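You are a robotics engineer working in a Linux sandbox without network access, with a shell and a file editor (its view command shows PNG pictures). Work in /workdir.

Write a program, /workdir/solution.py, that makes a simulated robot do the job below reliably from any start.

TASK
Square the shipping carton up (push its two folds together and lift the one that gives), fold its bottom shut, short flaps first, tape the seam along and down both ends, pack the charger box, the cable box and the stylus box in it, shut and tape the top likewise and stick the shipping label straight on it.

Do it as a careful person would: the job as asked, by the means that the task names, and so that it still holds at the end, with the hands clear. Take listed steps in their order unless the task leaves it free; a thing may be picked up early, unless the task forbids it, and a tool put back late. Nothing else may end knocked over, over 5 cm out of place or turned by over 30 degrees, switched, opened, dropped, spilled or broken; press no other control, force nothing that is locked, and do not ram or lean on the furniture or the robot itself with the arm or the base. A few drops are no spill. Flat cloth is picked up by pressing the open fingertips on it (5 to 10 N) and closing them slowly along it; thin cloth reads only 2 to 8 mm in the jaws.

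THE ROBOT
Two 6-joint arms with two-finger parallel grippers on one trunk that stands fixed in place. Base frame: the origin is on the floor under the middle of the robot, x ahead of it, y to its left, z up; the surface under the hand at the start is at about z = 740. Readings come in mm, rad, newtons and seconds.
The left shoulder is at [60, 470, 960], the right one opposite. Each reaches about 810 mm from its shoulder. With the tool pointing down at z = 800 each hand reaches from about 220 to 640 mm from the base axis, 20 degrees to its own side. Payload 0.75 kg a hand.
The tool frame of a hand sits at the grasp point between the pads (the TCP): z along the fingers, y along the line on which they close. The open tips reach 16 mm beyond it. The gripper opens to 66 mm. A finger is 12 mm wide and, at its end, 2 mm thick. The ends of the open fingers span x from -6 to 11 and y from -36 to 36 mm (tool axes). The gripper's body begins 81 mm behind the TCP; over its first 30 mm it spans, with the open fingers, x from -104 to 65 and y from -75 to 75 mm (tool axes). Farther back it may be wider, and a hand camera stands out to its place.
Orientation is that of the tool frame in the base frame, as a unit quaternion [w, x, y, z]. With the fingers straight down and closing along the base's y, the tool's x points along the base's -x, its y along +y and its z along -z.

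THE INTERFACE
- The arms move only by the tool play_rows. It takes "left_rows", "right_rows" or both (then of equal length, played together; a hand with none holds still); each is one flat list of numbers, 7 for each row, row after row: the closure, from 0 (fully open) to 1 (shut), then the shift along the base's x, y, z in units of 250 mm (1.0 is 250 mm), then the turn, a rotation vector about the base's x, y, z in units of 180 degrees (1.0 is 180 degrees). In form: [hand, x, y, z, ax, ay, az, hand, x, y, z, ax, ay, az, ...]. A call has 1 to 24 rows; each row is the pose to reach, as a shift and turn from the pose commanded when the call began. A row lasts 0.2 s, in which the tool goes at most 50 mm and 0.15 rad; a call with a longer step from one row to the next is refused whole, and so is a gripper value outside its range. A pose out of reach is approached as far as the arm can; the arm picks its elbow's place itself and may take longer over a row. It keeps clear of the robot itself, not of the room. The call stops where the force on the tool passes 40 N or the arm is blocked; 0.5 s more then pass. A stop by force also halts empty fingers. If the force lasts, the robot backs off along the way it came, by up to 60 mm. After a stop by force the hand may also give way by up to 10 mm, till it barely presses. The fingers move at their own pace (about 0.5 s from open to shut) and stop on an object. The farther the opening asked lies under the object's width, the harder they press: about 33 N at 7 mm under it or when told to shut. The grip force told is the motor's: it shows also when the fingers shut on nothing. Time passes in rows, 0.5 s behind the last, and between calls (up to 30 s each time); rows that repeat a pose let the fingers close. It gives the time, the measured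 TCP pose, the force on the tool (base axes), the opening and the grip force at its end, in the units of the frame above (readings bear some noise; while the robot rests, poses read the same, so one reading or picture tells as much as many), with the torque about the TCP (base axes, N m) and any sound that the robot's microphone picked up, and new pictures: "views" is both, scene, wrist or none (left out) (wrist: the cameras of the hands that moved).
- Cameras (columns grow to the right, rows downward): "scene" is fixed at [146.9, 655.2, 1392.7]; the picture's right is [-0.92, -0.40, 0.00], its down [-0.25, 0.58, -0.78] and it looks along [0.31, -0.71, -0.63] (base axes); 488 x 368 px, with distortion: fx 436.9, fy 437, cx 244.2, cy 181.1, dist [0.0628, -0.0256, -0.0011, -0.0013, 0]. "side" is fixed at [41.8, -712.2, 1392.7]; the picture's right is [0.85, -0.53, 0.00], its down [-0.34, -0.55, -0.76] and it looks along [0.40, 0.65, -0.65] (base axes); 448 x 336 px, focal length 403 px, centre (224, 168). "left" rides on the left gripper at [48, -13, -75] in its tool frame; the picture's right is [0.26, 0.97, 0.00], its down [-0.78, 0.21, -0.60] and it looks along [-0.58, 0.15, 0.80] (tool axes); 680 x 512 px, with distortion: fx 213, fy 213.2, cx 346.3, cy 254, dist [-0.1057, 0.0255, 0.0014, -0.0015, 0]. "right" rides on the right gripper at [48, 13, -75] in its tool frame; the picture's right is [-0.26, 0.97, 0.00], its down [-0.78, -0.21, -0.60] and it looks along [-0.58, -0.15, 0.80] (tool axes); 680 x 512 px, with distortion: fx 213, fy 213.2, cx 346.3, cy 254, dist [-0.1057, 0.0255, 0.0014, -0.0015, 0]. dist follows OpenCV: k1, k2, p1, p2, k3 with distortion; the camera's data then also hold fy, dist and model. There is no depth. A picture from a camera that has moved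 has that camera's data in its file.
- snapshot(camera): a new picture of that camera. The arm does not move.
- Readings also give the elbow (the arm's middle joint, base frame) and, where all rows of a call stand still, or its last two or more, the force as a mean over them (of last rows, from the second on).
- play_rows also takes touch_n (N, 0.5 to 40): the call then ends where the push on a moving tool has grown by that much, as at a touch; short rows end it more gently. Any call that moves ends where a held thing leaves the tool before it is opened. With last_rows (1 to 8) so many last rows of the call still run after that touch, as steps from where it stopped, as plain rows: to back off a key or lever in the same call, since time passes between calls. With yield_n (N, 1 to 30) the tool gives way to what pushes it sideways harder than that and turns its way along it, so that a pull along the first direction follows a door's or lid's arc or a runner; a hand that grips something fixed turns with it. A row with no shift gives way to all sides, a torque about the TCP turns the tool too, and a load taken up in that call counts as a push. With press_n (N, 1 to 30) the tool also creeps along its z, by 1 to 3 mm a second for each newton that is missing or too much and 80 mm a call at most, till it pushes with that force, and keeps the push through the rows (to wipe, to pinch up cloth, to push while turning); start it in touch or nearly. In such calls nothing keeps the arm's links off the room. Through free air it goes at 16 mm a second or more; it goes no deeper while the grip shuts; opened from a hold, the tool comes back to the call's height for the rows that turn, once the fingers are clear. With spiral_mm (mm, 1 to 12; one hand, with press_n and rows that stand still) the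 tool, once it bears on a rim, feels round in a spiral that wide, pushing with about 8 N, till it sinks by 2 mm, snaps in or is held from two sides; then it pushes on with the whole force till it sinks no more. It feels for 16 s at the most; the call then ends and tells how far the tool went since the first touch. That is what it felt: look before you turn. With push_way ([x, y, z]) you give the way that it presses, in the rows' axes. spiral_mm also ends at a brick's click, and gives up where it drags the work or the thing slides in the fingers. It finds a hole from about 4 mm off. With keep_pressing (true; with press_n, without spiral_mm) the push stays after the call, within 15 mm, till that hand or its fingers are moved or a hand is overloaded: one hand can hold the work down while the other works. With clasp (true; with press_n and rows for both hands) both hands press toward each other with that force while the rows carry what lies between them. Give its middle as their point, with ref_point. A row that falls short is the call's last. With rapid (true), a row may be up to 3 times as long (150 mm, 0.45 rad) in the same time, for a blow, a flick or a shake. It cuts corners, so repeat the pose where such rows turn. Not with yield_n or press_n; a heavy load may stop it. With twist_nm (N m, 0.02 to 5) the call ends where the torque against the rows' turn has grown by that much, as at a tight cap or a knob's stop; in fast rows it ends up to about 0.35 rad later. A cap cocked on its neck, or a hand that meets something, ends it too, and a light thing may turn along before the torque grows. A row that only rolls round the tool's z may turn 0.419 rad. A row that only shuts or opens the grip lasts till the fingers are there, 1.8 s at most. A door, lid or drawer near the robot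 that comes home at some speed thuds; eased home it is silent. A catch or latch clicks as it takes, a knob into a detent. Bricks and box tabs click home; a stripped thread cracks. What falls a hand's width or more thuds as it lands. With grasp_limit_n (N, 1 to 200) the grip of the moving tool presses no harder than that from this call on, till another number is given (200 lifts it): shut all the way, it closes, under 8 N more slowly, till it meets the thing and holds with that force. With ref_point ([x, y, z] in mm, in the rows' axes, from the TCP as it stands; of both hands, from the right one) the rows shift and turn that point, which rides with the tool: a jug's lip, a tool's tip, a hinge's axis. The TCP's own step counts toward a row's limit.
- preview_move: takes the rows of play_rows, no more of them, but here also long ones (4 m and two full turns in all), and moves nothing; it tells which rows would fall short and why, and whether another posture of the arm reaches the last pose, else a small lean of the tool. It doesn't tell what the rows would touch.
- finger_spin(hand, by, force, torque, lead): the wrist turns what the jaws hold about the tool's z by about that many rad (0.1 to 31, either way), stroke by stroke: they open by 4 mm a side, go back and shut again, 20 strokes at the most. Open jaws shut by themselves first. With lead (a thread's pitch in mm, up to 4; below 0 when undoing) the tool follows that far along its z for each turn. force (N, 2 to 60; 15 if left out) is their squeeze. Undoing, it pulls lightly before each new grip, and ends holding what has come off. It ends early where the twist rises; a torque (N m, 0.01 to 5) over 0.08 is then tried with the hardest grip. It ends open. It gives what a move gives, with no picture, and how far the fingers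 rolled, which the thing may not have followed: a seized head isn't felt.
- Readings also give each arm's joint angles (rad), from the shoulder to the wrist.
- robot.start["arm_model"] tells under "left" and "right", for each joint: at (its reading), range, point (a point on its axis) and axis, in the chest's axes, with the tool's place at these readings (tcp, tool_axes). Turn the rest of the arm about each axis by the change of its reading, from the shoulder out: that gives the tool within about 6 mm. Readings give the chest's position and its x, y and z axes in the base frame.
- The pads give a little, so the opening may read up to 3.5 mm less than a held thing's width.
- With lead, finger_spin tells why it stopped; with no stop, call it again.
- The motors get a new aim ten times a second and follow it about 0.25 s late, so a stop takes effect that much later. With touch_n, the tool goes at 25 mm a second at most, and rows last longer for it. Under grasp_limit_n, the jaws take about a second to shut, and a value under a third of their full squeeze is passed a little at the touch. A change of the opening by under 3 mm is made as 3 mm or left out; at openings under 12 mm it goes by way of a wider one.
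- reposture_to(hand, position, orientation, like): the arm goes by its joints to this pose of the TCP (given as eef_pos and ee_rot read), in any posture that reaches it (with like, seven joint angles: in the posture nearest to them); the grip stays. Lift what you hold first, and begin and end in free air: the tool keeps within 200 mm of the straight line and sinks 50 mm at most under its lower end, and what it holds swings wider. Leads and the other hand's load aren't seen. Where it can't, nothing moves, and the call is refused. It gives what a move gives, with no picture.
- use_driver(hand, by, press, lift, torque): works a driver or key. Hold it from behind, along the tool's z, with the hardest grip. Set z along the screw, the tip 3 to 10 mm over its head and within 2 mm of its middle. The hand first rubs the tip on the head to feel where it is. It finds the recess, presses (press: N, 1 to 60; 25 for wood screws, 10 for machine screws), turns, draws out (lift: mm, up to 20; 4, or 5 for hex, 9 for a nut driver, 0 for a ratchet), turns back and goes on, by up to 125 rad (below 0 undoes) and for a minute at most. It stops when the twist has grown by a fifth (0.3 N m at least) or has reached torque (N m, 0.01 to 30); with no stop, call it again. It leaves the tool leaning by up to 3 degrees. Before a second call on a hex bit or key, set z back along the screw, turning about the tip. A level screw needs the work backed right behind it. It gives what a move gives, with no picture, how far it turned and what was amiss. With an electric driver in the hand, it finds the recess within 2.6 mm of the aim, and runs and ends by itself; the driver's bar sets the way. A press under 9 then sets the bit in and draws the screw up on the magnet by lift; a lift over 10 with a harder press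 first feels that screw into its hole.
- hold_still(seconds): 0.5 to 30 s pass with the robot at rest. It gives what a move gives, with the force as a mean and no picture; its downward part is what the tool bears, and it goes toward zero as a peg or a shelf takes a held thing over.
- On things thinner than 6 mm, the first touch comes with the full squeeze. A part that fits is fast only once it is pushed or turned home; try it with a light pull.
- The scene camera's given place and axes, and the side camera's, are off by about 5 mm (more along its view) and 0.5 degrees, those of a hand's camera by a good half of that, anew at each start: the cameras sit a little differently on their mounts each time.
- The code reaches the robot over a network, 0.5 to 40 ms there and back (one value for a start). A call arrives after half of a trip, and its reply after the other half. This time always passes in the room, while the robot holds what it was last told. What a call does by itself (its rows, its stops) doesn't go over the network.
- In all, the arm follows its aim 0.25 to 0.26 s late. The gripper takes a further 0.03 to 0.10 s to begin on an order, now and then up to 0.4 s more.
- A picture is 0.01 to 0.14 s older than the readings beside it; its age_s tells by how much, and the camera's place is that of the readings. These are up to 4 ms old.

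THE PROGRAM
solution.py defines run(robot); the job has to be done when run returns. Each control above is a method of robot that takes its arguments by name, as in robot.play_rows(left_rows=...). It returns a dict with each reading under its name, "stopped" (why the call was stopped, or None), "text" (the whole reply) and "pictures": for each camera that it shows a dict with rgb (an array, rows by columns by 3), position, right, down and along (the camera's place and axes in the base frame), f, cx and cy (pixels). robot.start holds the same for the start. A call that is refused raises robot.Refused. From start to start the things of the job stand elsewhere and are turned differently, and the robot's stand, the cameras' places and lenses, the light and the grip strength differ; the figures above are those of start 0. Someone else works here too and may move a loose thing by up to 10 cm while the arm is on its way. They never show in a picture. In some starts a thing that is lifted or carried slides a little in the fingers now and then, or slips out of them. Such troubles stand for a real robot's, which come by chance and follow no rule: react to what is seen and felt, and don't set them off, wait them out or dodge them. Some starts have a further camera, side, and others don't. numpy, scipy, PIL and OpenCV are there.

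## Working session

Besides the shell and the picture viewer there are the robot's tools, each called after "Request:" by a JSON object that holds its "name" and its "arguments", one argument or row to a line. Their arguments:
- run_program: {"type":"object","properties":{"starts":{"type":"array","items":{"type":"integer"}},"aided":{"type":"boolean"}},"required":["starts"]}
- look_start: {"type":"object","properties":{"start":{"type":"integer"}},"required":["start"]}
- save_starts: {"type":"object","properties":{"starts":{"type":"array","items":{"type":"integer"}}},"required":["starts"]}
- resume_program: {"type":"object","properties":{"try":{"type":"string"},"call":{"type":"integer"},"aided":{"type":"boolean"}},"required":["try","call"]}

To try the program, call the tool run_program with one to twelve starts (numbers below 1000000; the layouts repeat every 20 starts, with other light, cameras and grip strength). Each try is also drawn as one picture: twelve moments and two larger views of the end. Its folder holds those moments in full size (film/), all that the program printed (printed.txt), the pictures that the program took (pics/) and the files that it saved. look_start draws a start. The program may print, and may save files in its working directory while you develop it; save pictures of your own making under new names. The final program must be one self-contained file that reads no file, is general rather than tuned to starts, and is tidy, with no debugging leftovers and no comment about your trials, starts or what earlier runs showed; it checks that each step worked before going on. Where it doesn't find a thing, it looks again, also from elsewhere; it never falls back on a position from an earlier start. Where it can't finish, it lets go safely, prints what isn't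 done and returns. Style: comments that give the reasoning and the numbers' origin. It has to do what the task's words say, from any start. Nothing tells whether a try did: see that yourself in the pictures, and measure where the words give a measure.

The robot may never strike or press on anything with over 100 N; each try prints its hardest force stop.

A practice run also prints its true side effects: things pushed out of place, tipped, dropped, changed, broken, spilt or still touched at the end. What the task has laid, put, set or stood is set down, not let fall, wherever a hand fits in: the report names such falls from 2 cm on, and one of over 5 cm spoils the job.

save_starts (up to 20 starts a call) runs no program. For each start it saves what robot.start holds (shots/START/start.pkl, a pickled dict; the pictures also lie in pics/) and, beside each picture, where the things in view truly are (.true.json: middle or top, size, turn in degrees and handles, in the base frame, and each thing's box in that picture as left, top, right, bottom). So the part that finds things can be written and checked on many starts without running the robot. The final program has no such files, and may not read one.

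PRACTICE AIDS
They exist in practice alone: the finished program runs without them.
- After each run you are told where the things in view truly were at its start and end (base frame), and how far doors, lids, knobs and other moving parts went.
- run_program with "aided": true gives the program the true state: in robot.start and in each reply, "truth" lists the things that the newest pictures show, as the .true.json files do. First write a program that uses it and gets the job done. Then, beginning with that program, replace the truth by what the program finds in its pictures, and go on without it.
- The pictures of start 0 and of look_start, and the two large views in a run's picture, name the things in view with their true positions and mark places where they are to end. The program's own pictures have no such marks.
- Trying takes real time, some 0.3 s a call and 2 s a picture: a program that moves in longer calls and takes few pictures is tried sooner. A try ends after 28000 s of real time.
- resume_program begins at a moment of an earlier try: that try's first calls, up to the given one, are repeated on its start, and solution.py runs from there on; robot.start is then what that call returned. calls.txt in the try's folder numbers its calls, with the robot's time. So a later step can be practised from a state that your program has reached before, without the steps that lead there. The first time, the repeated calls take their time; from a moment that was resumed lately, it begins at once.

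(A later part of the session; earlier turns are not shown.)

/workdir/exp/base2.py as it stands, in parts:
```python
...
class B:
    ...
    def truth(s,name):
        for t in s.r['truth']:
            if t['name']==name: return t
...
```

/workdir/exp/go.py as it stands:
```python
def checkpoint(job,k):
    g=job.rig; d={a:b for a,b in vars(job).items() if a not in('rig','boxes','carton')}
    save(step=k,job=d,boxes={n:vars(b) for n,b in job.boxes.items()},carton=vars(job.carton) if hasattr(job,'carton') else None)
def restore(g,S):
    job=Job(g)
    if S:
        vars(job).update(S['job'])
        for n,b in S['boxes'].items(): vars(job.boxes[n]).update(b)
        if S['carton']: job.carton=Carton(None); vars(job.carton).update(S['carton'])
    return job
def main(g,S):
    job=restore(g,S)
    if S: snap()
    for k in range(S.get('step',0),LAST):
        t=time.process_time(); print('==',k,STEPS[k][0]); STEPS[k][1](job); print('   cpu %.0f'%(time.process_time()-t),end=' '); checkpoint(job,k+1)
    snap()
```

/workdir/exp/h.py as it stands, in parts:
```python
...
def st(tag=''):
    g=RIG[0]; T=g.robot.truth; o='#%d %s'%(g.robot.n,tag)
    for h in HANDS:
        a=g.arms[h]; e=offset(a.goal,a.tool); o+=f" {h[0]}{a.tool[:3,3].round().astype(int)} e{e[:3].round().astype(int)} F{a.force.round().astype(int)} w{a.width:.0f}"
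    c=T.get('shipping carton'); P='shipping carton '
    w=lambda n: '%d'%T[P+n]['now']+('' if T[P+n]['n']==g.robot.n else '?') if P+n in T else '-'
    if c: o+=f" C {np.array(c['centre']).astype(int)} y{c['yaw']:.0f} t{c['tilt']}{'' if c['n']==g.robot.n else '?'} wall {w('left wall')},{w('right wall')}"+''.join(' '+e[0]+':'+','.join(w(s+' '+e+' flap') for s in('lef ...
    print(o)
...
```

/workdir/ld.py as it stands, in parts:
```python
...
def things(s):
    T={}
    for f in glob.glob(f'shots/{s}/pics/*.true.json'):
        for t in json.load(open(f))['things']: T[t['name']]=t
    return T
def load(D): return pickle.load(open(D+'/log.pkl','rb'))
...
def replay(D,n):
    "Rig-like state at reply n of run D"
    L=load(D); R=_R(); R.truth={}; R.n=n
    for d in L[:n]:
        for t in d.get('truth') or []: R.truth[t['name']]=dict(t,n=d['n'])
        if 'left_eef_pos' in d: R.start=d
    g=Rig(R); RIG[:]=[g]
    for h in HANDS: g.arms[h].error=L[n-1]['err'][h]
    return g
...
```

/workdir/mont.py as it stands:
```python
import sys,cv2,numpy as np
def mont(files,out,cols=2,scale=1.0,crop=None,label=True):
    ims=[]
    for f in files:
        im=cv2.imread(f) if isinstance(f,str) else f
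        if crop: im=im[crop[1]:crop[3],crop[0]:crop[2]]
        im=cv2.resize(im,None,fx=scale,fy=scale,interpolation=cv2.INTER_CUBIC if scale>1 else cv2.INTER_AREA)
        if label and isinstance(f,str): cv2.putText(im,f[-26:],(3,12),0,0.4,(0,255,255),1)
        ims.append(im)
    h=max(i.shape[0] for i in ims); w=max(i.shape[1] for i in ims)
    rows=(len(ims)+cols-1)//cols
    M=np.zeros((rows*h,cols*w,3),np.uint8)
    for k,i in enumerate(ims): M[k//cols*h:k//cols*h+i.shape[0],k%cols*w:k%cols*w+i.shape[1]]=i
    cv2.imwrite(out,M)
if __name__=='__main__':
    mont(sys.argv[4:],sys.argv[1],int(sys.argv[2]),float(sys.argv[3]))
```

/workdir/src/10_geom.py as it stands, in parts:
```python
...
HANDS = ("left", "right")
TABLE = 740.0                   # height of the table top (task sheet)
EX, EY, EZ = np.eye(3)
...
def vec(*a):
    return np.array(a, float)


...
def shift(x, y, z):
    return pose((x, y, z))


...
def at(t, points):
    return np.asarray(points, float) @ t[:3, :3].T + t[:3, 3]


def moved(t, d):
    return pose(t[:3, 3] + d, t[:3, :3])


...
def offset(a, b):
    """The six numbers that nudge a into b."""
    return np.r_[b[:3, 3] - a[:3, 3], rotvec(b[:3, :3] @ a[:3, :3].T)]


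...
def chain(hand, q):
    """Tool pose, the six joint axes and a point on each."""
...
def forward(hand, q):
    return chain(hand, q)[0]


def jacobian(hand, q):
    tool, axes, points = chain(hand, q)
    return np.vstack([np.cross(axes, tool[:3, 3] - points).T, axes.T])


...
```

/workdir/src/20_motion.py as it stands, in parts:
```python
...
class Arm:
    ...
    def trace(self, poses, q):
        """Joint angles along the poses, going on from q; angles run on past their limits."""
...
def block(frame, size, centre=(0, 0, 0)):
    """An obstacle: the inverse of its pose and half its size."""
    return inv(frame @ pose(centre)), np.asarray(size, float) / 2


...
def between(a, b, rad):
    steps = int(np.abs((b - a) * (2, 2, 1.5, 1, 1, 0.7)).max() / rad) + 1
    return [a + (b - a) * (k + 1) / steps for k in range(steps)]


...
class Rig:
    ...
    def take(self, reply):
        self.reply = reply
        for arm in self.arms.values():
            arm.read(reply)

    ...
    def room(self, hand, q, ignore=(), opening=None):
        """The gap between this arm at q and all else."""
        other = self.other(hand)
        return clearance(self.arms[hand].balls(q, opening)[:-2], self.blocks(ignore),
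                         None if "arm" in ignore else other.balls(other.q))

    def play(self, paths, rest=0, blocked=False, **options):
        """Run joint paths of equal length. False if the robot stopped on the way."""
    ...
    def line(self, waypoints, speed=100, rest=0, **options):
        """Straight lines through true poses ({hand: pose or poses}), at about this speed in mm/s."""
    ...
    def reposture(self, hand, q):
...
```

```bash
cd /workdir && cat > tr.py <<'E'
import sys
from ld import *
# tr.py RUN a b : per-call trace
D=sys.argv[1] if not sys.argv[1].isdigit() else glob.glob('runs/%03d_*'%int(sys.argv[1]))[0]
a,b=int(sys.argv[2]),int(sys.argv[3]); L=load(D)
for n in range(a,min(b,len(L))+1):
    g=replay(D,n) if n==a else g
    d=L[n-1]
    for t in d.get('truth') or []: g.robot.truth[t['name']]=dict(t,n=n)
    g.robot.n=n
    if 'left_eef_pos' in d: g.take(d)
    T=g.robot.truth; o='#%d %s'%(n,d['call'][:4])
    for h in HANDS:
        A=g.arms[h]; o+=' %s%s F%s w%.0f'%(h[0],at(A.tool,(2,0,14)).round().astype(int),A.force.round().astype(int),A.width)
    c=T.get('shipping carton'); P='shipping carton '
    w=lambda n_: '%d'%T[P+n_]['now']+('' if T[P+n_]['n']==n else '?') if P+n_ in T else '-'
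    if c: o+=f" C{np.array(c['centre']).astype(int)} y{c['yaw']:.0f} t{c['tilt']}{'' if c['n']==n else '?'} W{w('left wall')}"+''.join(' '+e[0]+':'+','.join(w(s+' '+e+' flap') for s in('left','right','front','back')) for e in('bottom','top'))
    print(o,d.get('heard') or '',(d.get('stopped') or '')[:40])
E
python3 tr.py 51 50 77
```

```text
#50 play l[396  68 883] F[ 3 -3 -4] w0 r[ 231 -222  906] F[ 3 -8  4] w24 C[ 381 -197  742] y-91 t0 W82 b:0,0,0,0 t:0,0?,0?,0  
#51 play l[396  68 883] F[ 4 -2 -2] w0 r[ 275 -214  893] F[-2 -8  6] w24 C[ 381 -197  742] y-91 t0 W82 b:0,0,0,0 t:0,0?,0?,0  
#52 play l[396  68 883] F[ 3 -3 -4] w0 r[ 275 -213  891] F[ 0  8 -8] w24 C[ 381 -197  742] y-91 t0 W82 b:0,0,0,0 t:0,0?,0?,0  
#53 play l[396  68 883] F[ 4 -3 -4] w0 r[ 274 -215  892] F[ 2  8 -7] w24 C[ 381 -197  742] y-91 t0 W82 b:0,0,0,0 t:0,0?,0?,0  
#54 play l[396  68 883] F[ 3 -2 -4] w0 r[ 275 -215  898] F[1 5 0] w5 C[ 381 -197  742] y-91 t0 W82 b:0,0,0,-4 t:0,0?,0?,0  
#55 play l[396  69 884] F[ 3 -3 -1] w0 r[ 405 -198  997] F[-14  -7  -7] w2 C[ 243 -195  903] y-80 t94 W78 b:0,0,0,-1 t:0,0?,0?,0  
#56 play l[396  69 884] F[ 3 -2 -2] w0 r[ 422 -196  975] F[-16 -10  -7] w2 C[ 247 -197  909] y-79 t104 W78 b:0,0,0,-2 t:0,0?,0?,0  
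#57 play l[396  69 884] F[ 2 -3 -2] w0 r[ 422 -196  975] F[-8 -4 -3] w24 C[ 263 -194  866] y-76 t90 W78 b:0,0,0,-1 t:0,0?,0?,1  
#58 play l[396  69 884] F[ 3 -2 -2] w0 r[ 422 -195 1010] F[-8 -4 -8] w24 C[ 263 -194  866] y-76 t90 W78 b:0,0,0,-1 t:0,0?,0?,1  
#59 snap l[396  69 884] F[ 3 -2 -2] w0 r[ 422 -195 1010] F[-8 -4 -8] w24 C[ 263 -194  866] y-76 t90 W78 b:0,0,0,-1 t:0,0?,0?,1  
#60 play l[396  68 884] F[ 2 -2 -2] w0 r[ 422 -195 1011] F[4 3 0] w0 C[ 263 -194  866] y-76 t90 W78 b:0,0,0,-1 t:0,0?,0?,1  
#61 play l[ 315  -63 1012] F[ 1  1 -6] w0 r[ 422 -195 1011] F[ 4  2 -1] w0 C[ 263 -194  866] y-76 t90 W78 b:0,0,0,-1 t:0,0,0?,1  
#62 play l[ 313  -63 1010] F[  7 -12  -2] w0 r[ 422 -195 1011] F[4 4 0] w0 C[ 263 -194  866] y-76 t90 W78 b:0,0,0,-1 t:0,0,0?,1  
#63 play l[ 313  -59 1007] F[  8 -12  -1] w0 r[ 422 -195 1012] F[5 2 0] w0 C[ 263 -194  866] y-76 t90 W78 b:0,0,0,-1 t:0,0,0?,1  
#64 play l[ 313  -58 1007] F[ 6 -9 -2] w0 r[ 462 -311 1098] F[13  2  5] w0 C[ 263 -194  866] y-76 t90 W78 b:0,0,0,-1 t:0,0?,0,1  
#65 play l[ 313  -58 1007] F[ 5 -7 -2] w0 r[ 372 -309 1012] F[2 0 4] w0 C[ 263 -194  866] y-76 t90 W78 b:0,0,0,-1 t:0,0,0?,1  
#66 play l[ 313  -58 1007] F[ 4 -7 -2] w0 r[ 367 -319 1003] F[13 -1  1] w0 C[ 263 -194  866] y-76 t90 W78 b:0,0,0,-1 t:0,0,0?,1  
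#67 play l[ 313  -58 1007] F[ 5 -7 -2] w0 r[ 366 -321 1004] F[ 8  0 -2] w0 C[ 263 -194  866] y-76 t90 W78 b:0,0,0,-1 t:0,0,0?,1  
#68 play l[ 313  -58 1007] F[ 5 -7 -2] w0 r[ 368 -321 1007] F[10 -2  1] w0 C[ 263 -194  866] y-76 t90 W78 b:0,0,0,-1 t:0,0,0?,1  
#69 play l[314 -57 961] F[ 2 -2  6] w0 r[ 368 -320  962] F[ 2 -1  5] w0 C[ 263 -194  866] y-76 t90 W78 b:0,0,0,-1 t:0,0,0?,1  
#70 play l[ 315 -129  899] F[0 0 4] w0 r[ 365 -252  901] F[ 3 -1  5] w0 C[ 339 -242  866] y-4 t90 W50 b:1,1,-1,-1 t:0,0?,-1,1  
#71 play l[ 317 -104 1018] F[ 0  1 -8] w0 r[ 365 -277 1021] F[-1  0 -7] w0 C[ 358 -240  866] y-7 t90 W57 b:1,1,-1,-1 t:0,0?,-1,1  
#72 play l[ 437  -59 1136] F[ 10 -10  -2] w0 r[ 365 -278 1022] F[ 2  1 -6] w0 C[ 358 -240  866] y-7 t90 W57 b:1,1,-1,-1 t:0,0,-1,1?  
#73 repo l[ 538   68 1180] F[ 10 -10  -3] w0 r[ 365 -278 1023] F[ 3  2 -6] w0 C[ 358 -240  866] y-7 t90 W57 b:1,1,-1,-1 t:0,0,-1,1?  
#74 play l[ 364  388 1109] F[ 9 -5  6] w0 r[ 365 -278 1024] F[ 3  1 -3] w0 C[ 358 -240  866] y-7 t90 W57 b:1,1,-1,-1 t:0,0,-1,1?  
#75 play l[ 298  385 1110] F[ 8 -4  6] w0 r[ 366 -278 1024] F[ 3  2 -4] w0 C[ 358 -240  866] y-7 t90 W57 b:1,1,-1,-1 t:0,0,-1,1?  
#76 snap l[ 298  385 1110] F[ 8 -4  6] w0 r[ 366 -278 1024] F[ 3  2 -4] w0 C[ 358 -240  866] y-7 t90 W57 b:1,1,-1,-1 t:0,0,-1,1?  
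#77 play l[ 296  385 1110] F[ 9 -3  5] w0 r[ 366 -278 1025] F[ 3  2 -3] w0 C[ 358 -240  866] y-7 t90 W57 b:1,1,-1,-1 t:0,0,-1,1?  
```

```bash
cd /workdir && cat > /tmp/w.py <<'E'
import sys; sys.path.insert(0,'/workdir')
from ld import *
for r in (26,28,29,30,31,32,51):
    D=glob.glob('runs/%03d_*'%r)[0]; L=load(D); o=[]; p=None
    for d in L:
        w=[t['now'] for t in d.get('truth') or [] if t['name']=='shipping carton left wall']
        if w and 't' in d and w[0]!=p: o.append('%.0fs:%d'%(d['t'],w[0])); p=w[0]
    print(r,' '.join(o))
E
python3 /tmp/w.py; cat exp/e18.py | head -40
```

```text
26 178s:93 180s:93 191s:93 194s:93 197s:93 201s:93 206s:92 211s:92 217s:91 218s:90 224s:88 229s:88 231s:105 233s:135 240s:109 243s:77
28 177s:92 180s:92 181s:100 182s:111 183s:120 184s:128 185s:133 190s:76 198s:76 199s:76 200s:62 202s:67 209s:55 210s:51
29 177s:92 180s:92 185s:133 188s:133 192s:79 206s:79 208s:79
30 194s:79 206s:78 215s:86 237s:86 239s:86 243s:87 245s:87 250s:87 253s:87
31 258s:87 266s:89 266s:89 267s:89
32 257s:87 266s:87 272s:87 280s:87 283s:87 284s:87
51 200s:2 224s:3 226s:4 227s:2 238s:2 240s:24 245s:94 248s:93 254s:135 261s:82 276s:82 282s:78 307s:50 310s:57
def main(g,S):
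    snap('scene'); c=Carton(None); vars(c).update(S['c'])
    end=flat_pose(370,-130,0,TABLE+126.5)
    def tip(k):
        F=blend(c.frame,end,k); t=np.radians(90*k); F[2,3]=TABLE+126.5*np.sin(t)+76*np.cos(t); return F
    runs=[]
    for dip in(35,45,55):
        for sg in(1,-1):
            f=c.flap(RIGHT); d=np.radians(dip); z=-f[:3,2]*np.cos(d)-f[:3,1]*np.sin(d)
            G=aim(at(f,(0,0,55)),z,sg*f[:3,0])@shift(-2,0,-12)
            r=[G@shift(0,0,-60)]+[tip(k/9)@inv(c.frame)@G for k in range(10)]
            runs.append(r+[moved(r[-1],(0,0,50))])
    g.grip({'right':24})
    R,q=g.choose('right',runs,ignore=['carton'])
    g.travel('right',q); g.settle('right'); g.line({'right':R[1]}); g.settle('right'); c=cs(c,'at'); g.grip({'right':0}); c1=cs(c,'grip')
    g.line({'right':R[2:11]}); c1=cs(Carton(end),'up')
    g.grip({'right':24}); g.line({'right':R[-1]}); snap('scene'); c=cs(c1,'stands')
    g.things['carton']=c.blocks(); save(c=vars(c))
    g.grip({'right':0})
    def P(side,f,yaw,roll):
        F=c.flap(side,angle=f); hd=yaw_of(c.wall(side))+180+yaw
        return tipped(at(F,(BOARD/2,0,np.interp(f,(0,90,140),(55,45,35)))),hd,np.interp(f,(0,90,150),(35,55,75)),roll,(4,0,16))
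    A=list(range(-20,151,10)); runs={}
    for h,side,yaws in(('left',LEFT,(0,15)),('right',RIGHT,(0,-15))):
        runs[h],q=g.choose(h,[[P(side,f,y,r) for f in A] for y in yaws for r in(0,90,-90,180)],ignore=['carton','arm']); g.travel(h,q)
    g.settle(*HANDS)
    for top in(90,120,150):
        k=A.index(top)+1
        g.line({h:runs[h][1:k] for h in HANDS},speed=80); c1=cs(c,top)
        g.line({h:runs[h][k-1:3:-1] for h in HANDS},speed=80); c1=cs(c,'rel')
    g.line({h:moved(runs[h][3],(0,0,80)) for h in HANDS}); snap('scene','right'); c=cs(c,'end'); save(c=vars(c))
```

```bash
cd /workdir && python3 tr.py 51 18 34 | cut -c1-150; python3 - <<'E'
import sys; sys.path.insert(0,'/workdir')
from ld import *
for f in ('runs/047_start13/state_51.pkl','runs/048_start13/state_102.pkl','runs/051_start13/state_148.pkl','runs/051_start13/state_160.pkl'):
    S=pickle.load(open(f,'rb')); print(f,[ (S['arms'][h]['trim']*1000).round() for h in HANDS])
L=load('runs/051_start13'); print(L[23]['text'][:1500])
E
```

```text
#18 play l[399 -82 741] F[-7 12  8] w0 r[ 398 -425  765] F[ 6 -2 -3] w66 C[ 398 -193  742] y-90 t0 W2 b:0,0,0,0 t:0,0,0?,0  
#19 play l[399 -82 741] F[-7 12 10] w0 r[ 396 -425  765] F[ 5 -2 -5] w66 C[ 399 -193  742] y-91 t0 W2 b:0,0,0,0 t:0,0,0?,0  
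#20 play l[399 -82 741] F[-7 10  8] w0 r[ 395 -425  765] F[ 6 -1 -6] w66 C[ 398 -193  742] y-91 t0 W2 b:0,0,0,0 t:0,0,0?,0  
#21 play l[399 -82 741] F[-6 10  8] w0 r[ 394 -425  765] F[ 9 -2 -8] w66 C[ 398 -193  742] y-91 t0 W2 b:0,0,0,0 t:0,0,0?,0  
#22 play l[399 -82 741] F[-5 10  7] w0 r[ 394 -425  767] F[ 8 -3 -9] w66 C[ 398 -193  742] y-91 t0 W2 b:0,0,0,0 t:0,0,0?,0  
#23 play l[408 -82 741] F[-13  26  15] w0 r[ 397 -424  767] F[ 10 -21  -7] w66 C[ 402 -193  742] y-91 t0 W3 b:0,0,0,0 t:0,0,0?,0  
#24 play l[410 -82 741] F[-1  2  2] w0 r[ 401 -423  782] F[-5 -2  3] w66 C[ 404 -192  744] y-91 t1 W4 b:0,0,0,0 t:0,0,0?,0  stopped in row 4 (left han
#25 play l[396 -83 742] F[ 12 -13 -10] w0 r[ 404 -430  767] F[-7  2  5] w66 C[ 386 -193  742] y-94 t0 W2 b:0,0,0,0? t:0,0,0,0  
#26 play l[396 -83 742] F[ 10 -11 -10] w0 r[ 405 -430  766] F[ 5 -2  4] w66 C[ 386 -193  742] y-94 t0 W2 b:0,0,0,0? t:0,0,0,0  
#27 play l[396 -83 742] F[ 12 -12  -9] w0 r[ 398 -430  765] F[-2  2  4] w66 C[ 386 -193  742] y-94 t0 W2 b:0,0,0,0? t:0,0,0,0  
#28 play l[396 -83 742] F[ 10 -12  -8] w0 r[ 399 -430  766] F[ 2  0 -3] w66 C[ 386 -193  742] y-94 t0 W2 b:0,0,0,0? t:0,0,0,0  
#29 play l[396 -83 742] F[ 10 -11  -8] w0 r[ 401 -427  766] F[ 8 -2 -2] w66 C[ 386 -193  742] y-94 t0 W2 b:0,0,0,0? t:0,0,0,0  
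#30 play l[396 -83 742] F[ 10 -10  -8] w0 r[ 401 -427  766] F[ 8 -1 -7] w66 C[ 386 -193  742] y-94 t0 W2 b:0,0,0,0? t:0,0,0,0  
#31 play l[396 -83 742] F[10 -9 -8] w0 r[ 401 -427  768] F[ 9 -2 -8] w66 C[ 386 -193  742] y-94 t0 W2 b:0,0,0,0? t:0,0,0,0  
#32 play l[396 -83 743] F[  8 -10  -7] w0 r[ 401 -427  768] F[ 8 -2 -8] w66 C[ 386 -193  742] y-94 t0 W2 b:0,0,0,0? t:0,0,0,0  
#33 play l[396 -83 742] F[  8 -10  -7] w0 r[ 401 -426  769] F[ 7 -2 -7] w66 C[ 386 -193  742] y-94 t0 W2 b:0,0,0,0? t:0,0,0,0  
#34 play l[396 -83 742] F[ 8 -7 -8] w0 r[ 401 -426  769] F[ 8 -2 -7] w66 C[ 386 -193  742] y-94 t0 W2 b:0,0,0,0? t:0,0,0,0  
runs/047_start13/state_51.pkl [array([0., 0., 0., 0., 0., 0.]), array([0., 0., 0., 0., 0., 0.])]
runs/048_start13/state_102.pkl [array([ -2.,  10.,  25.,  11., -54., -22.]), array([-3., -1., -0.,  7., -4.,  3.])]
runs/051_start13/state_148.pkl [array([ 3.,  7., 19.,  4., 18., -8.]), array([-3.,  1., -0., -7.,  7.,  2.])]
runs/051_start13/state_160.pkl [array([ 3.,  7., 19.,  4., 18., -8.]), array([ 18.,   8., -11.,  36.,   3.,  -0.])]
t: 225.7
left_eef_pos: [397.1, -74.1, 749.8]
left_ee_rot: [0.375, 0.927, -0.017, 0.01]
left_force: [-1.0, 1.8, 1.6]
left_torque: [-0.1, 0.07, 0.09]
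left_opening: 0.0
left_finger_force: 25.2
left_joint angles: [0.878, 1.002, 0.0, 1.204, -2.103, -0.534, 0.024]
left_elbow: [242.0, 250.8, 1071.0]
right_eef_pos: [403.4, -428.6, 794.4]
right_ee_rot: [0.004, -0.01, 0.97, 0.244]
right_force: [-4.7, -1.7, 3.3]
right_torque: [0.18, 0.16, 0.04]
right_opening: 65.9
right_finger_force: 0.0
right_joint angles: [-0.154, 0.398, 0.0, 2.119, 0.686, 0.831, -0.7]
right_elbow: [229.1, -496.1, 1214.0]
right joints allow a turn about the tool's z of: [3.665, -2.269]
chest position: [0.1, -0.1, 960.0]
chest axes: [[1.0, 0.0, 0.0001], [0.0, 1.0, 0.0], [-0.0001, 0.0, 1.0]]
stops so far: 1, the hardest at 40 N
stopped in row 4 (left hand): the force on the tool passed its limit at 40 N (the readings are from after the stop); the commanded pose is now the measured one
```

```bash
cd /workdir && cat > exp/x1.py <<'E'
def main(g,S):
    g.things['unknown']=[block(shift(400,0,TABLE),(1000,2000,180)),block(shift(780,-200,TABLE),(500,1200,540))]
    rec=[]; rnd=np.random.default_rng(0)
    def note(tag):
        r=g.reply; rec.append((tag,{h:dict(sent=a.sent.copy(),q=a.q.copy(),joints=a.joints.copy(),reading=a.reading.copy(),F=np.r_[r[h+'_force'],r[h+'_torque']]) for h,a in g.arms.items()}))
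    def wander(tag,n):
        for k in range(n):
            P={}
            for h,a in g.arms.items():
                while True:
                    q=vec(0.25,0.1,1.6,0,1.0,0)+rnd.uniform(-1,1,6)*vec(.25,.6,.6,1.6,.7,1.5)
                    if all(g.room(h,x)>30 for x in between(a.q,q,.1)): break
                P[h]=q
            g.play({h:[a.q+(P[h]-a.q)*s for s in np.linspace(0,1,16)[1:]] for h,a in g.arms.items()},rest=3); note(tag)
            g.play({h:[a.q+rnd.normal(size=6)*.012] for h,a in g.arms.items()},rest=3); note(tag)
    note('start'); g.play({h:[a.q] for h,a in g.arms.items()},rest=3); note('start'); wander('a',14)
    for h,a in g.arms.items(): g.reposture(h,a.q+0.1)
    note('repo'); wander('b',5)
    ok=g.line({h:moved(a.goal,(0,0,60)) for h,a in g.arms.items()},touch_n=0.5); print(ok); note('stop'); wander('c',5)
    for h,a in g.arms.items(): g.reposture(h,a.joints)
    note('repo'); wander('d',5)
    pickle.dump(rec,open('rec.pkl','wb'))
E
MORE=exp/x1.py ./go 0
```

```text
(no output)
```

Request:
{"name": "run_program", "arguments": {
  "starts": [13]
}}

```text
start 13: the program ran to its end; ended at 227 s after 80 calls; force stops 0; side effects: none; picture: runs/052_start13/film.png
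truly, at the start (base frame, mm): shipping carton middle [425.0, -175.0, 742.0], turned -90.0 degrees; charger box middle [427.0, 10.0, 758.0], turned 13.0 degrees; shipping carton inside top [380.0, -175.0, 818.0], turned -90.0 degrees; cable box middle [434.0, 150.0, 752.0], turned 140.0 degrees; stylus box middle [329.0, 128.0, 751.0], turned 106.0 degrees; shipping label middle [535.0, 95.0, 815.0], turned -90.0 degrees; shipping carton left bottom flap middle [340.0, -140.0, 748.0], turned to 0.0 degrees (shut 90.0, open 0.0); shipping carton front bottom flap middle [336.0, -175.0, 742.0], turned to 0.0 degrees (shut 90.0, open 0.0); shipping carton left wall middle [425.0, -140.0, 748.0], turned to 2.0 degrees (shut 90.0, open 0.0); shipping carton back bottom flap middle [336.0, -325.0, 751.0], turned to 0.0 degrees (shut 90.0, open 0.0); shipping carton back wall middle [425.0, -325.0, 751.0], turned to 178.0 degrees (shut 90.0, open 0.0); shipping carton right bottom flap middle [340.0, -360.0, 744.0], turned to -0.0 degrees (shut 90.0, open 0.0); shipping carton left top flap middle [510.0, -140.0, 748.0], turned to 0.0 degrees (shut 90.0, open 0.0); shipping carton front top flap middle [514.0, -175.0, 742.0], turned to 0.0 degrees (shut 90.0, open 0.0); shipping carton right wall middle [425.0, -360.0, 744.0], turned to 2.0 degrees (shut 90.0, open 0.0); shipping carton back top flap middle [514.0, -325.0, 751.0], turned to 0.0 degrees (shut 90.0, open 0.0)
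truly, at the end (base frame, mm): shipping carton middle [425.0, -175.0, 742.0], turned -90.0 degrees; charger box middle [427.0, 10.0, 758.0], turned 13.0 degrees; shipping carton inside top [380.0, -175.0, 818.0], turned -90.0 degrees; cable box middle [434.0, 150.0, 752.0], turned 140.0 degrees; stylus box middle [329.0, 128.0, 751.0], turned 106.0 degrees; shipping label middle [535.0, 95.0, 815.0], turned -90.0 degrees
truly, parts that move: shipping carton left bottom flap turns from 90 (shut) to 0 (open) degrees: 0 at the start, 0 to 0 on the way, 0 at the end; shipping carton front bottom flap turns from 90 (shut) to 0 (open) degrees: 0 at the start, 0 to 0 on the way, 0 at the end; shipping carton left wall turns from 90 (shut) to 0 (open) degrees: 2 at the start, 2 to 2 on the way, 2 at the end; shipping carton back bottom flap turns from 90 (shut) to 0 (open) degrees: 0 at the start, 0 to 0 on the way, 0 at the end; shipping carton back wall turns from 90 (shut) to 0 (open) degrees: 178 at the start, 178 to 178 on the way, 178 at the end; shipping carton right bottom flap turns from 90 (shut) to 0 (open) degrees: -0 at the start, -0 to -0 on the way, -0 at the end; shipping carton left top flap turns from 90 (shut) to 0 (open) degrees: 0 at the start, 0 to 0 on the way, 0 at the end; shipping carton front top flap turns from 90 (shut) to 0 (open) degrees: 0 at the start, 0 to 0 on the way, 0 at the end
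```

```bash
cd /workdir && cat > /tmp/x1.py <<'E'
import sys; sys.path.insert(0,'/workdir')
from ld import *
np.set_printoptions(precision=1)
rec=pickle.load(open('runs/052_start13/rec.pkl','rb'))
def lever(h,q):
    tool,axes,points=chain(h,q); m=np.tile((points[3]+tool[:3,3])/2,(6,1)); m[1]=.35*points[2]+.4*points[3]+.25*tool[:3,3]
    return (np.cross(m-points,-EZ)*axes).sum(1)
for h in HANDS:
    A=Arm(h); rows=[]
    for tag,d in rec:
        d=d[h]; q=d['joints']; qs=A.trace([d['sent']],q)[0]; qr=A.trace([d['reading']],q)[0]
        J=jacobian(h,q); J[:3]/=1000; tau=J.T@d['F']
        rows.append((tag,(qs-qr)*1000,tau,lever(h,q),q))
    for tags in (('a',),('b',),('c',),('d',)):
        R=[r for r in rows if r[0] in tags]; o=''
        for j in range(6):
            X=np.array([[r[2][j],r[3][j]/1000,1] for r in R]); y=np.array([r[1][j] for r in R])
            if j in(0,5): X[:,1]=0
            c=np.linalg.lstsq(X,y,rcond=None)[0]; o+=' | %.1f %.0f %.1f s%.1f'%(*c,(y-X@c).std())
        print(h,tags,o)
    for r in rows:
        if r[0] in('start','repo','stop'): print(r[0],r[1],r[2].round(2),r[3].round())
E
python3 /tmp/x1.py
```

```text
left ('a',)  | -1.5 0 9.0 s7.2 | -7.8 43 -22.0 s13.5 | 0.8 -135 64.2 s17.7 | -10.5 -136 -18.0 s18.2 | 4.1 -215 -3.3 s25.4 | 57.8 0 18.3 s21.3
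left ('b',)  | -1.1 0 -3.9 s2.5 | -1.9 90 -35.3 s11.5 | -3.9 22 -10.8 s8.0 | 5.5 -179 -4.6 s14.0 | 3.0 -215 -2.8 s8.9 | -23.4 0 -8.6 s15.9
left ('c',)  | 0.9 0 -8.7 s4.4 | -11.4 149 -53.0 s15.3 | -3.8 -417 207.0 s11.8 | -22.1 -456 40.7 s54.4 | -1.2 -492 -7.9 s22.0 | 1.7 0 -71.3 s62.2
left ('d',)  | 0.9 0 1.9 s4.3 | -4.3 4 -6.8 s12.2 | -3.5 -73 19.0 s9.0 | 1.4 15 -14.4 s7.8 | -1.1 -205 2.6 s4.7 | 51.5 0 9.5 s6.9
start [0. 0. 0. 0. 0. 0.] [ 0.   0.2  0.  -0.  -0.1 -0.1] [  0. 352. 293.  -0.  -2.   0.]
start [  0.6 -20.6   3.2   0.7  -4.9  -1.6] [ 0.  -0.3 -2.9 -0.1 -2.3  0. ] [  0. 352. 293.  -0.  -1.  -0.]
repo [-0.9 -4.2 -2.  -1.9 -4.8 -3.7] [ 0.3 -1.9 -1.   0.4  0.2 -0. ] [  0. 337. 312. -71. -36.   0.]
stop [0. 0. 0. 0. 0. 0.] [-2.9  0.9  3.   0.6  2.4 -0. ] [  0. 437. 361.  73.  21.  -0.]
repo [ 1.2 -0.8 -0.6 -5.7 -2.4  6.5] [-0.3 -0.8  0.2  0.   0.   0.1] [  0. 217. 352. -33.  31.   0.]
right ('a',)  | -0.5 0 3.1 s6.5 | -10.2 -14 -0.6 s12.1 | -1.9 -44 20.6 s14.0 | 7.6 -175 -12.4 s17.7 | -0.1 -7 -1.8 s15.9 | -27.4 0 10.4 s21.0
right ('b',)  | -1.2 0 -8.9 s2.3 | -4.9 -98 4.7 s10.0 | -6.0 -59 3.5 s9.3 | 3.0 -203 -16.3 s8.5 | 2.6 -12 -3.7 s11.5 | 221.6 0 3.3 s7.1
right ('c',)  | -1.3 0 2.6 s3.9 | -3.7 44 -6.9 s9.3 | -4.0 89 -36.0 s11.9 | 0.3 -576 -36.8 s7.9 | 4.5 -375 9.9 s12.1 | 87.1 0 25.7 s28.4
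right ('d',)  | -0.3 0 -0.6 s2.7 | -8.4 -6 -7.1 s7.8 | -3.3 35 -15.9 s3.0 | 1.3 -52 -0.7 s5.0 | 0.0 -64 0.6 s3.2 | -5.3 0 -1.2 s2.9
start [0. 0. 0. 0. 0. 0.] [-0.6 -0.   0.1 -0.3  0.1  0. ] [  0. 274. 298.  -0.  -1.   0.]
start [ -1.3 -15.9  -6.3   0.6  -0.1  -2.3] [ 0.3  1.4  0.1  0.1 -0.6  0. ] [  0. 274. 298.   0.  -1.  -0.]
repo [0. 0. 0. 0. 0. 0.] [-0.2 -1.9 -2.7 -0.1 -1.4 -0. ] [  0. 204. 314.  -7.  53.   0.]
stop [0. 0. 0. 0. 0. 0.] [ 0.2  0.1  0.1  0.  -0.1 -0. ] [  0. 158. 295. -63.  69.   0.]
repo [0. 0. 0. 0. 0. 0.] [ 0.2 -1.2 -1.8  0.6 -0.8  0. ] [  0. 134. 319. -45.  59.   0.]
```

```bash
cd /workdir && cat > /tmp/x2.py <<'E'
import sys; sys.path.insert(0,'/workdir')
from ld import *
np.set_printoptions(precision=1)
rec=pickle.load(open('runs/052_start13/rec.pkl','rb'))
for h in HANDS:
    for tags in 'abcd':
        E=[]
        for tag,d in rec:
            if tag!=tags: continue
            d=d[h]; G=forward(h,d['q']); e=offset(G,d['reading']); E.append(np.r_[e[:3],G[:3,:3].T@e[3:]*1000,e[3:]*1000])
        E=np.array(E); print(h,tags,E.mean(0),E.std(0))
    print(np.array([offset(forward(h,d[h]['joints']),d[h]['reading'])*(1,1,1,1e3,1e3,1e3) for t,d in rec]).std(0))
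    for tag,d in rec[:30:2]:
        d=d[h]; G=forward(h,d['q']); e=offset(G,d['reading']); print(tag,e[:3],G[:3,:3].T@e[3:]*1000,(d['joints']-d['q'])*1000)
E
python3 /tmp/x2.py
```

```text
left a [-0.8  1.1  8.9 19.6 -9.6  0.3 -5.3 -4.2 -5.7] [ 1.1  0.7  1.6  4.   4.2  4.5 10.5 12.3 13.9]
left b [-2.3 -1.5  2.5  8.4  4.  -7.8 -6.1  6.4  0.9] [0.5 0.8 1.  3.2 4.7 2.6 3.9 5.6 7.9]
left c [ -0.7  -0.2  17.6  -7.3 -12.7 -12.   -0.5   2.3  11.1] [ 0.8  1.1  1.2  3.9  3.3  4.1  9.8 11.3  6.8]
left d [-1.6  0.2  1.8  5.4 -1.4  1.7 -0.5  1.6 -3.5] [0.8 0.9 1.3 2.  4.2 2.7 3.8 5.1 2.6]
[0.3 0.3 0.4 1.2 1.2 1.2]
start [0.4 0.4 0.4] [ 0.5 -3.2 -2.4] [0. 0. 0. 0. 0. 0.]
a [2.  1.3 7.8] [25.5 -8.3  9.8] [-11.5   7.3 -28.2  13.1 -31.6 -32.3]
a [ 0.6 -0.1  5. ] [20.2 -0.6 -6.1] [-11.2  19.3 -40.1  21.2  32.5   4.3]
a [-1.2  2.4 12.2] [ 27.4 -18.4   4. ] [-19.3  13.8 -38.9  44.9  -1.2 -34. ]
a [-1.7  2.   9.5] [24.6 -6.8 -2.1] [ -3.3  -3.4 -27.2  15.2  25.1 -33. ]
a [-0.8  0.9  8.2] [20.1 -7.7  5. ] [-10.   12.3 -41.2  10.8  44.3 -23.9]
a [-1.8  1.1  8.2] [19.9 -4.2  4.9] [-11.4 -26.2   0.1  41.   -2.8 -56.3]
a [-1.4  1.8  9.5] [ 17.6 -10.3   6.3] [-18.  -10.5 -19.1  33.1 -31.1 -50.6]
a [-0.7  0.4  9.3] [21.4 -8.2 -1.8] [  5.4  -7.6 -10.2  -7.1 -18.5  15.7]
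a [-0.8  1.6 10.9] [ 16.3 -13.2   0. ] [-18.9  16.3 -57.5  48.3  30.  -38.2]
a [-1.6  0.4  8.1] [20.3 -8.9  5.4] [ -4.7 -15.3 -13.1  18.    1.9 -32.2]
a [-1.   1.1  9.3] [19.2 -7.1 -2.7] [ -3.9 -13.7 -19.3  -1.4   7.2 -13.2]
a [-2.  -0.7 12.1] [ 10.1 -17.6   0.4] [-11.9  23.6 -70.3  34.5  55.6 -21.9]
a [-0.5  2.1  8.3] [16.6 -9.2 -0.2] [ -7.5 -17.7  -4.    4.2   2.3   4.3]
a [-0.3  1.3  8.6] [19.5 -6.8 -6.2] [ -8.4  -2.9 -14.1   6.   24.3  12.7]
right a [ -0.5  -0.7   6.6 -13.4 -11.9  -1.1   5.5  -6.8   0.7] [ 0.8  0.8  1.1  4.   3.2  3.8  7.9  9.9 11.3]
right b [ -2.3   2.1  -1.6 -12.7   0.    4.5   5.9   4.5  -0.1] [0.5 0.6 0.9 2.9 3.5 2.2 4.8 8.2 7.9]
right c [ -4.9  -0.4   5.  -11.2  -3.1  -9.9  -1.2  -4.1   8.3] [1.3 0.8 1.2 4.1 3.4 3.3 8.2 5.2 9.6]
right d [-1.   0.4  1.6 -2.2 -2.4 -0.5  0.1 -1.7  1.5] [0.7 0.8 1.1 4.1 4.9 2.9 3.  6.2 2.7]
[0.2 0.2 0.4 1.  1.3 1.2]
start [-0.5 -0.3 -0.1] [ 0.1 -0.7  1. ] [0. 0. 0. 0. 0. 0.]
a [-0.8  0.1  6.2] [-12.6 -12.2  -1.6] [ -4.7  -6.3 -21.6  12.9  -0.5 -30.4]
a [ 1.3 -1.   6. ] [-18.8 -14.6   8.3] [  2.8   0.5  -8.9   6.1 -21.    7.4]
a [-0.8 -0.7  5.7] [-10.8 -14.3   0. ] [  0.5 -19.1   3.7  -1.8  -1.   -0.4]
a [-1.7 -1.   6.5] [-20.6 -12.9  -3.9] [ -2.   -5.3 -20.9  16.5  19.2 -33.1]
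a [ 0.1 -1.   5.8] [-14.2 -12.9  -0.5] [-0.5 -6.4 -8.1 -6.3 -7.7 -8.4]
a [-1.4 -0.4  7. ] [-6.5 -3.7  1.6] [  0.8 -25.5   3.9  -4.3  -3.5  22.9]
a [-0.8 -1.7  6.7] [-16.7  -7.6   6.3] [-17.4  -0.7 -21.8  11.7  31.8 -10.8]
a [ 0.1 -0.4  7.1] [-21.6 -16.1  -0.4] [ -6.7   4.3 -13.1  51.8 -17.4 -52.1]
a [-0.7 -1.   6.8] [-14.8  -9.6  -2.7] [ -0.2 -17.2 -10.5  -4.    5.7  13.6]
a [ 0.4 -0.2  5.5] [-12.3 -11.2   3.8] [  2.6   3.6 -11.9   6.2 -14.    1.5]
a [-1.  -1.1  7.4] [-16.6 -14.2  -0.2] [ -3.6  -3.1 -10.7  15.3  -4.    0.2]
a [ 0.1 -1.5  6.6] [-11.3 -15.8  -3.2] [ -4.5  -7.4   1.1  34.7  -4.4 -35.6]
a [-0.7 -1.5  7.9] [-14.3 -13.3  -0.1] [ -7.  -10.4 -11.1   9.7  -8.4 -22.1]
a [-0.5  1.1  8. ] [-13.  -16.2  -2.2] [-15.3  22.1 -55.2  31.9  33.3 -15.2]
```

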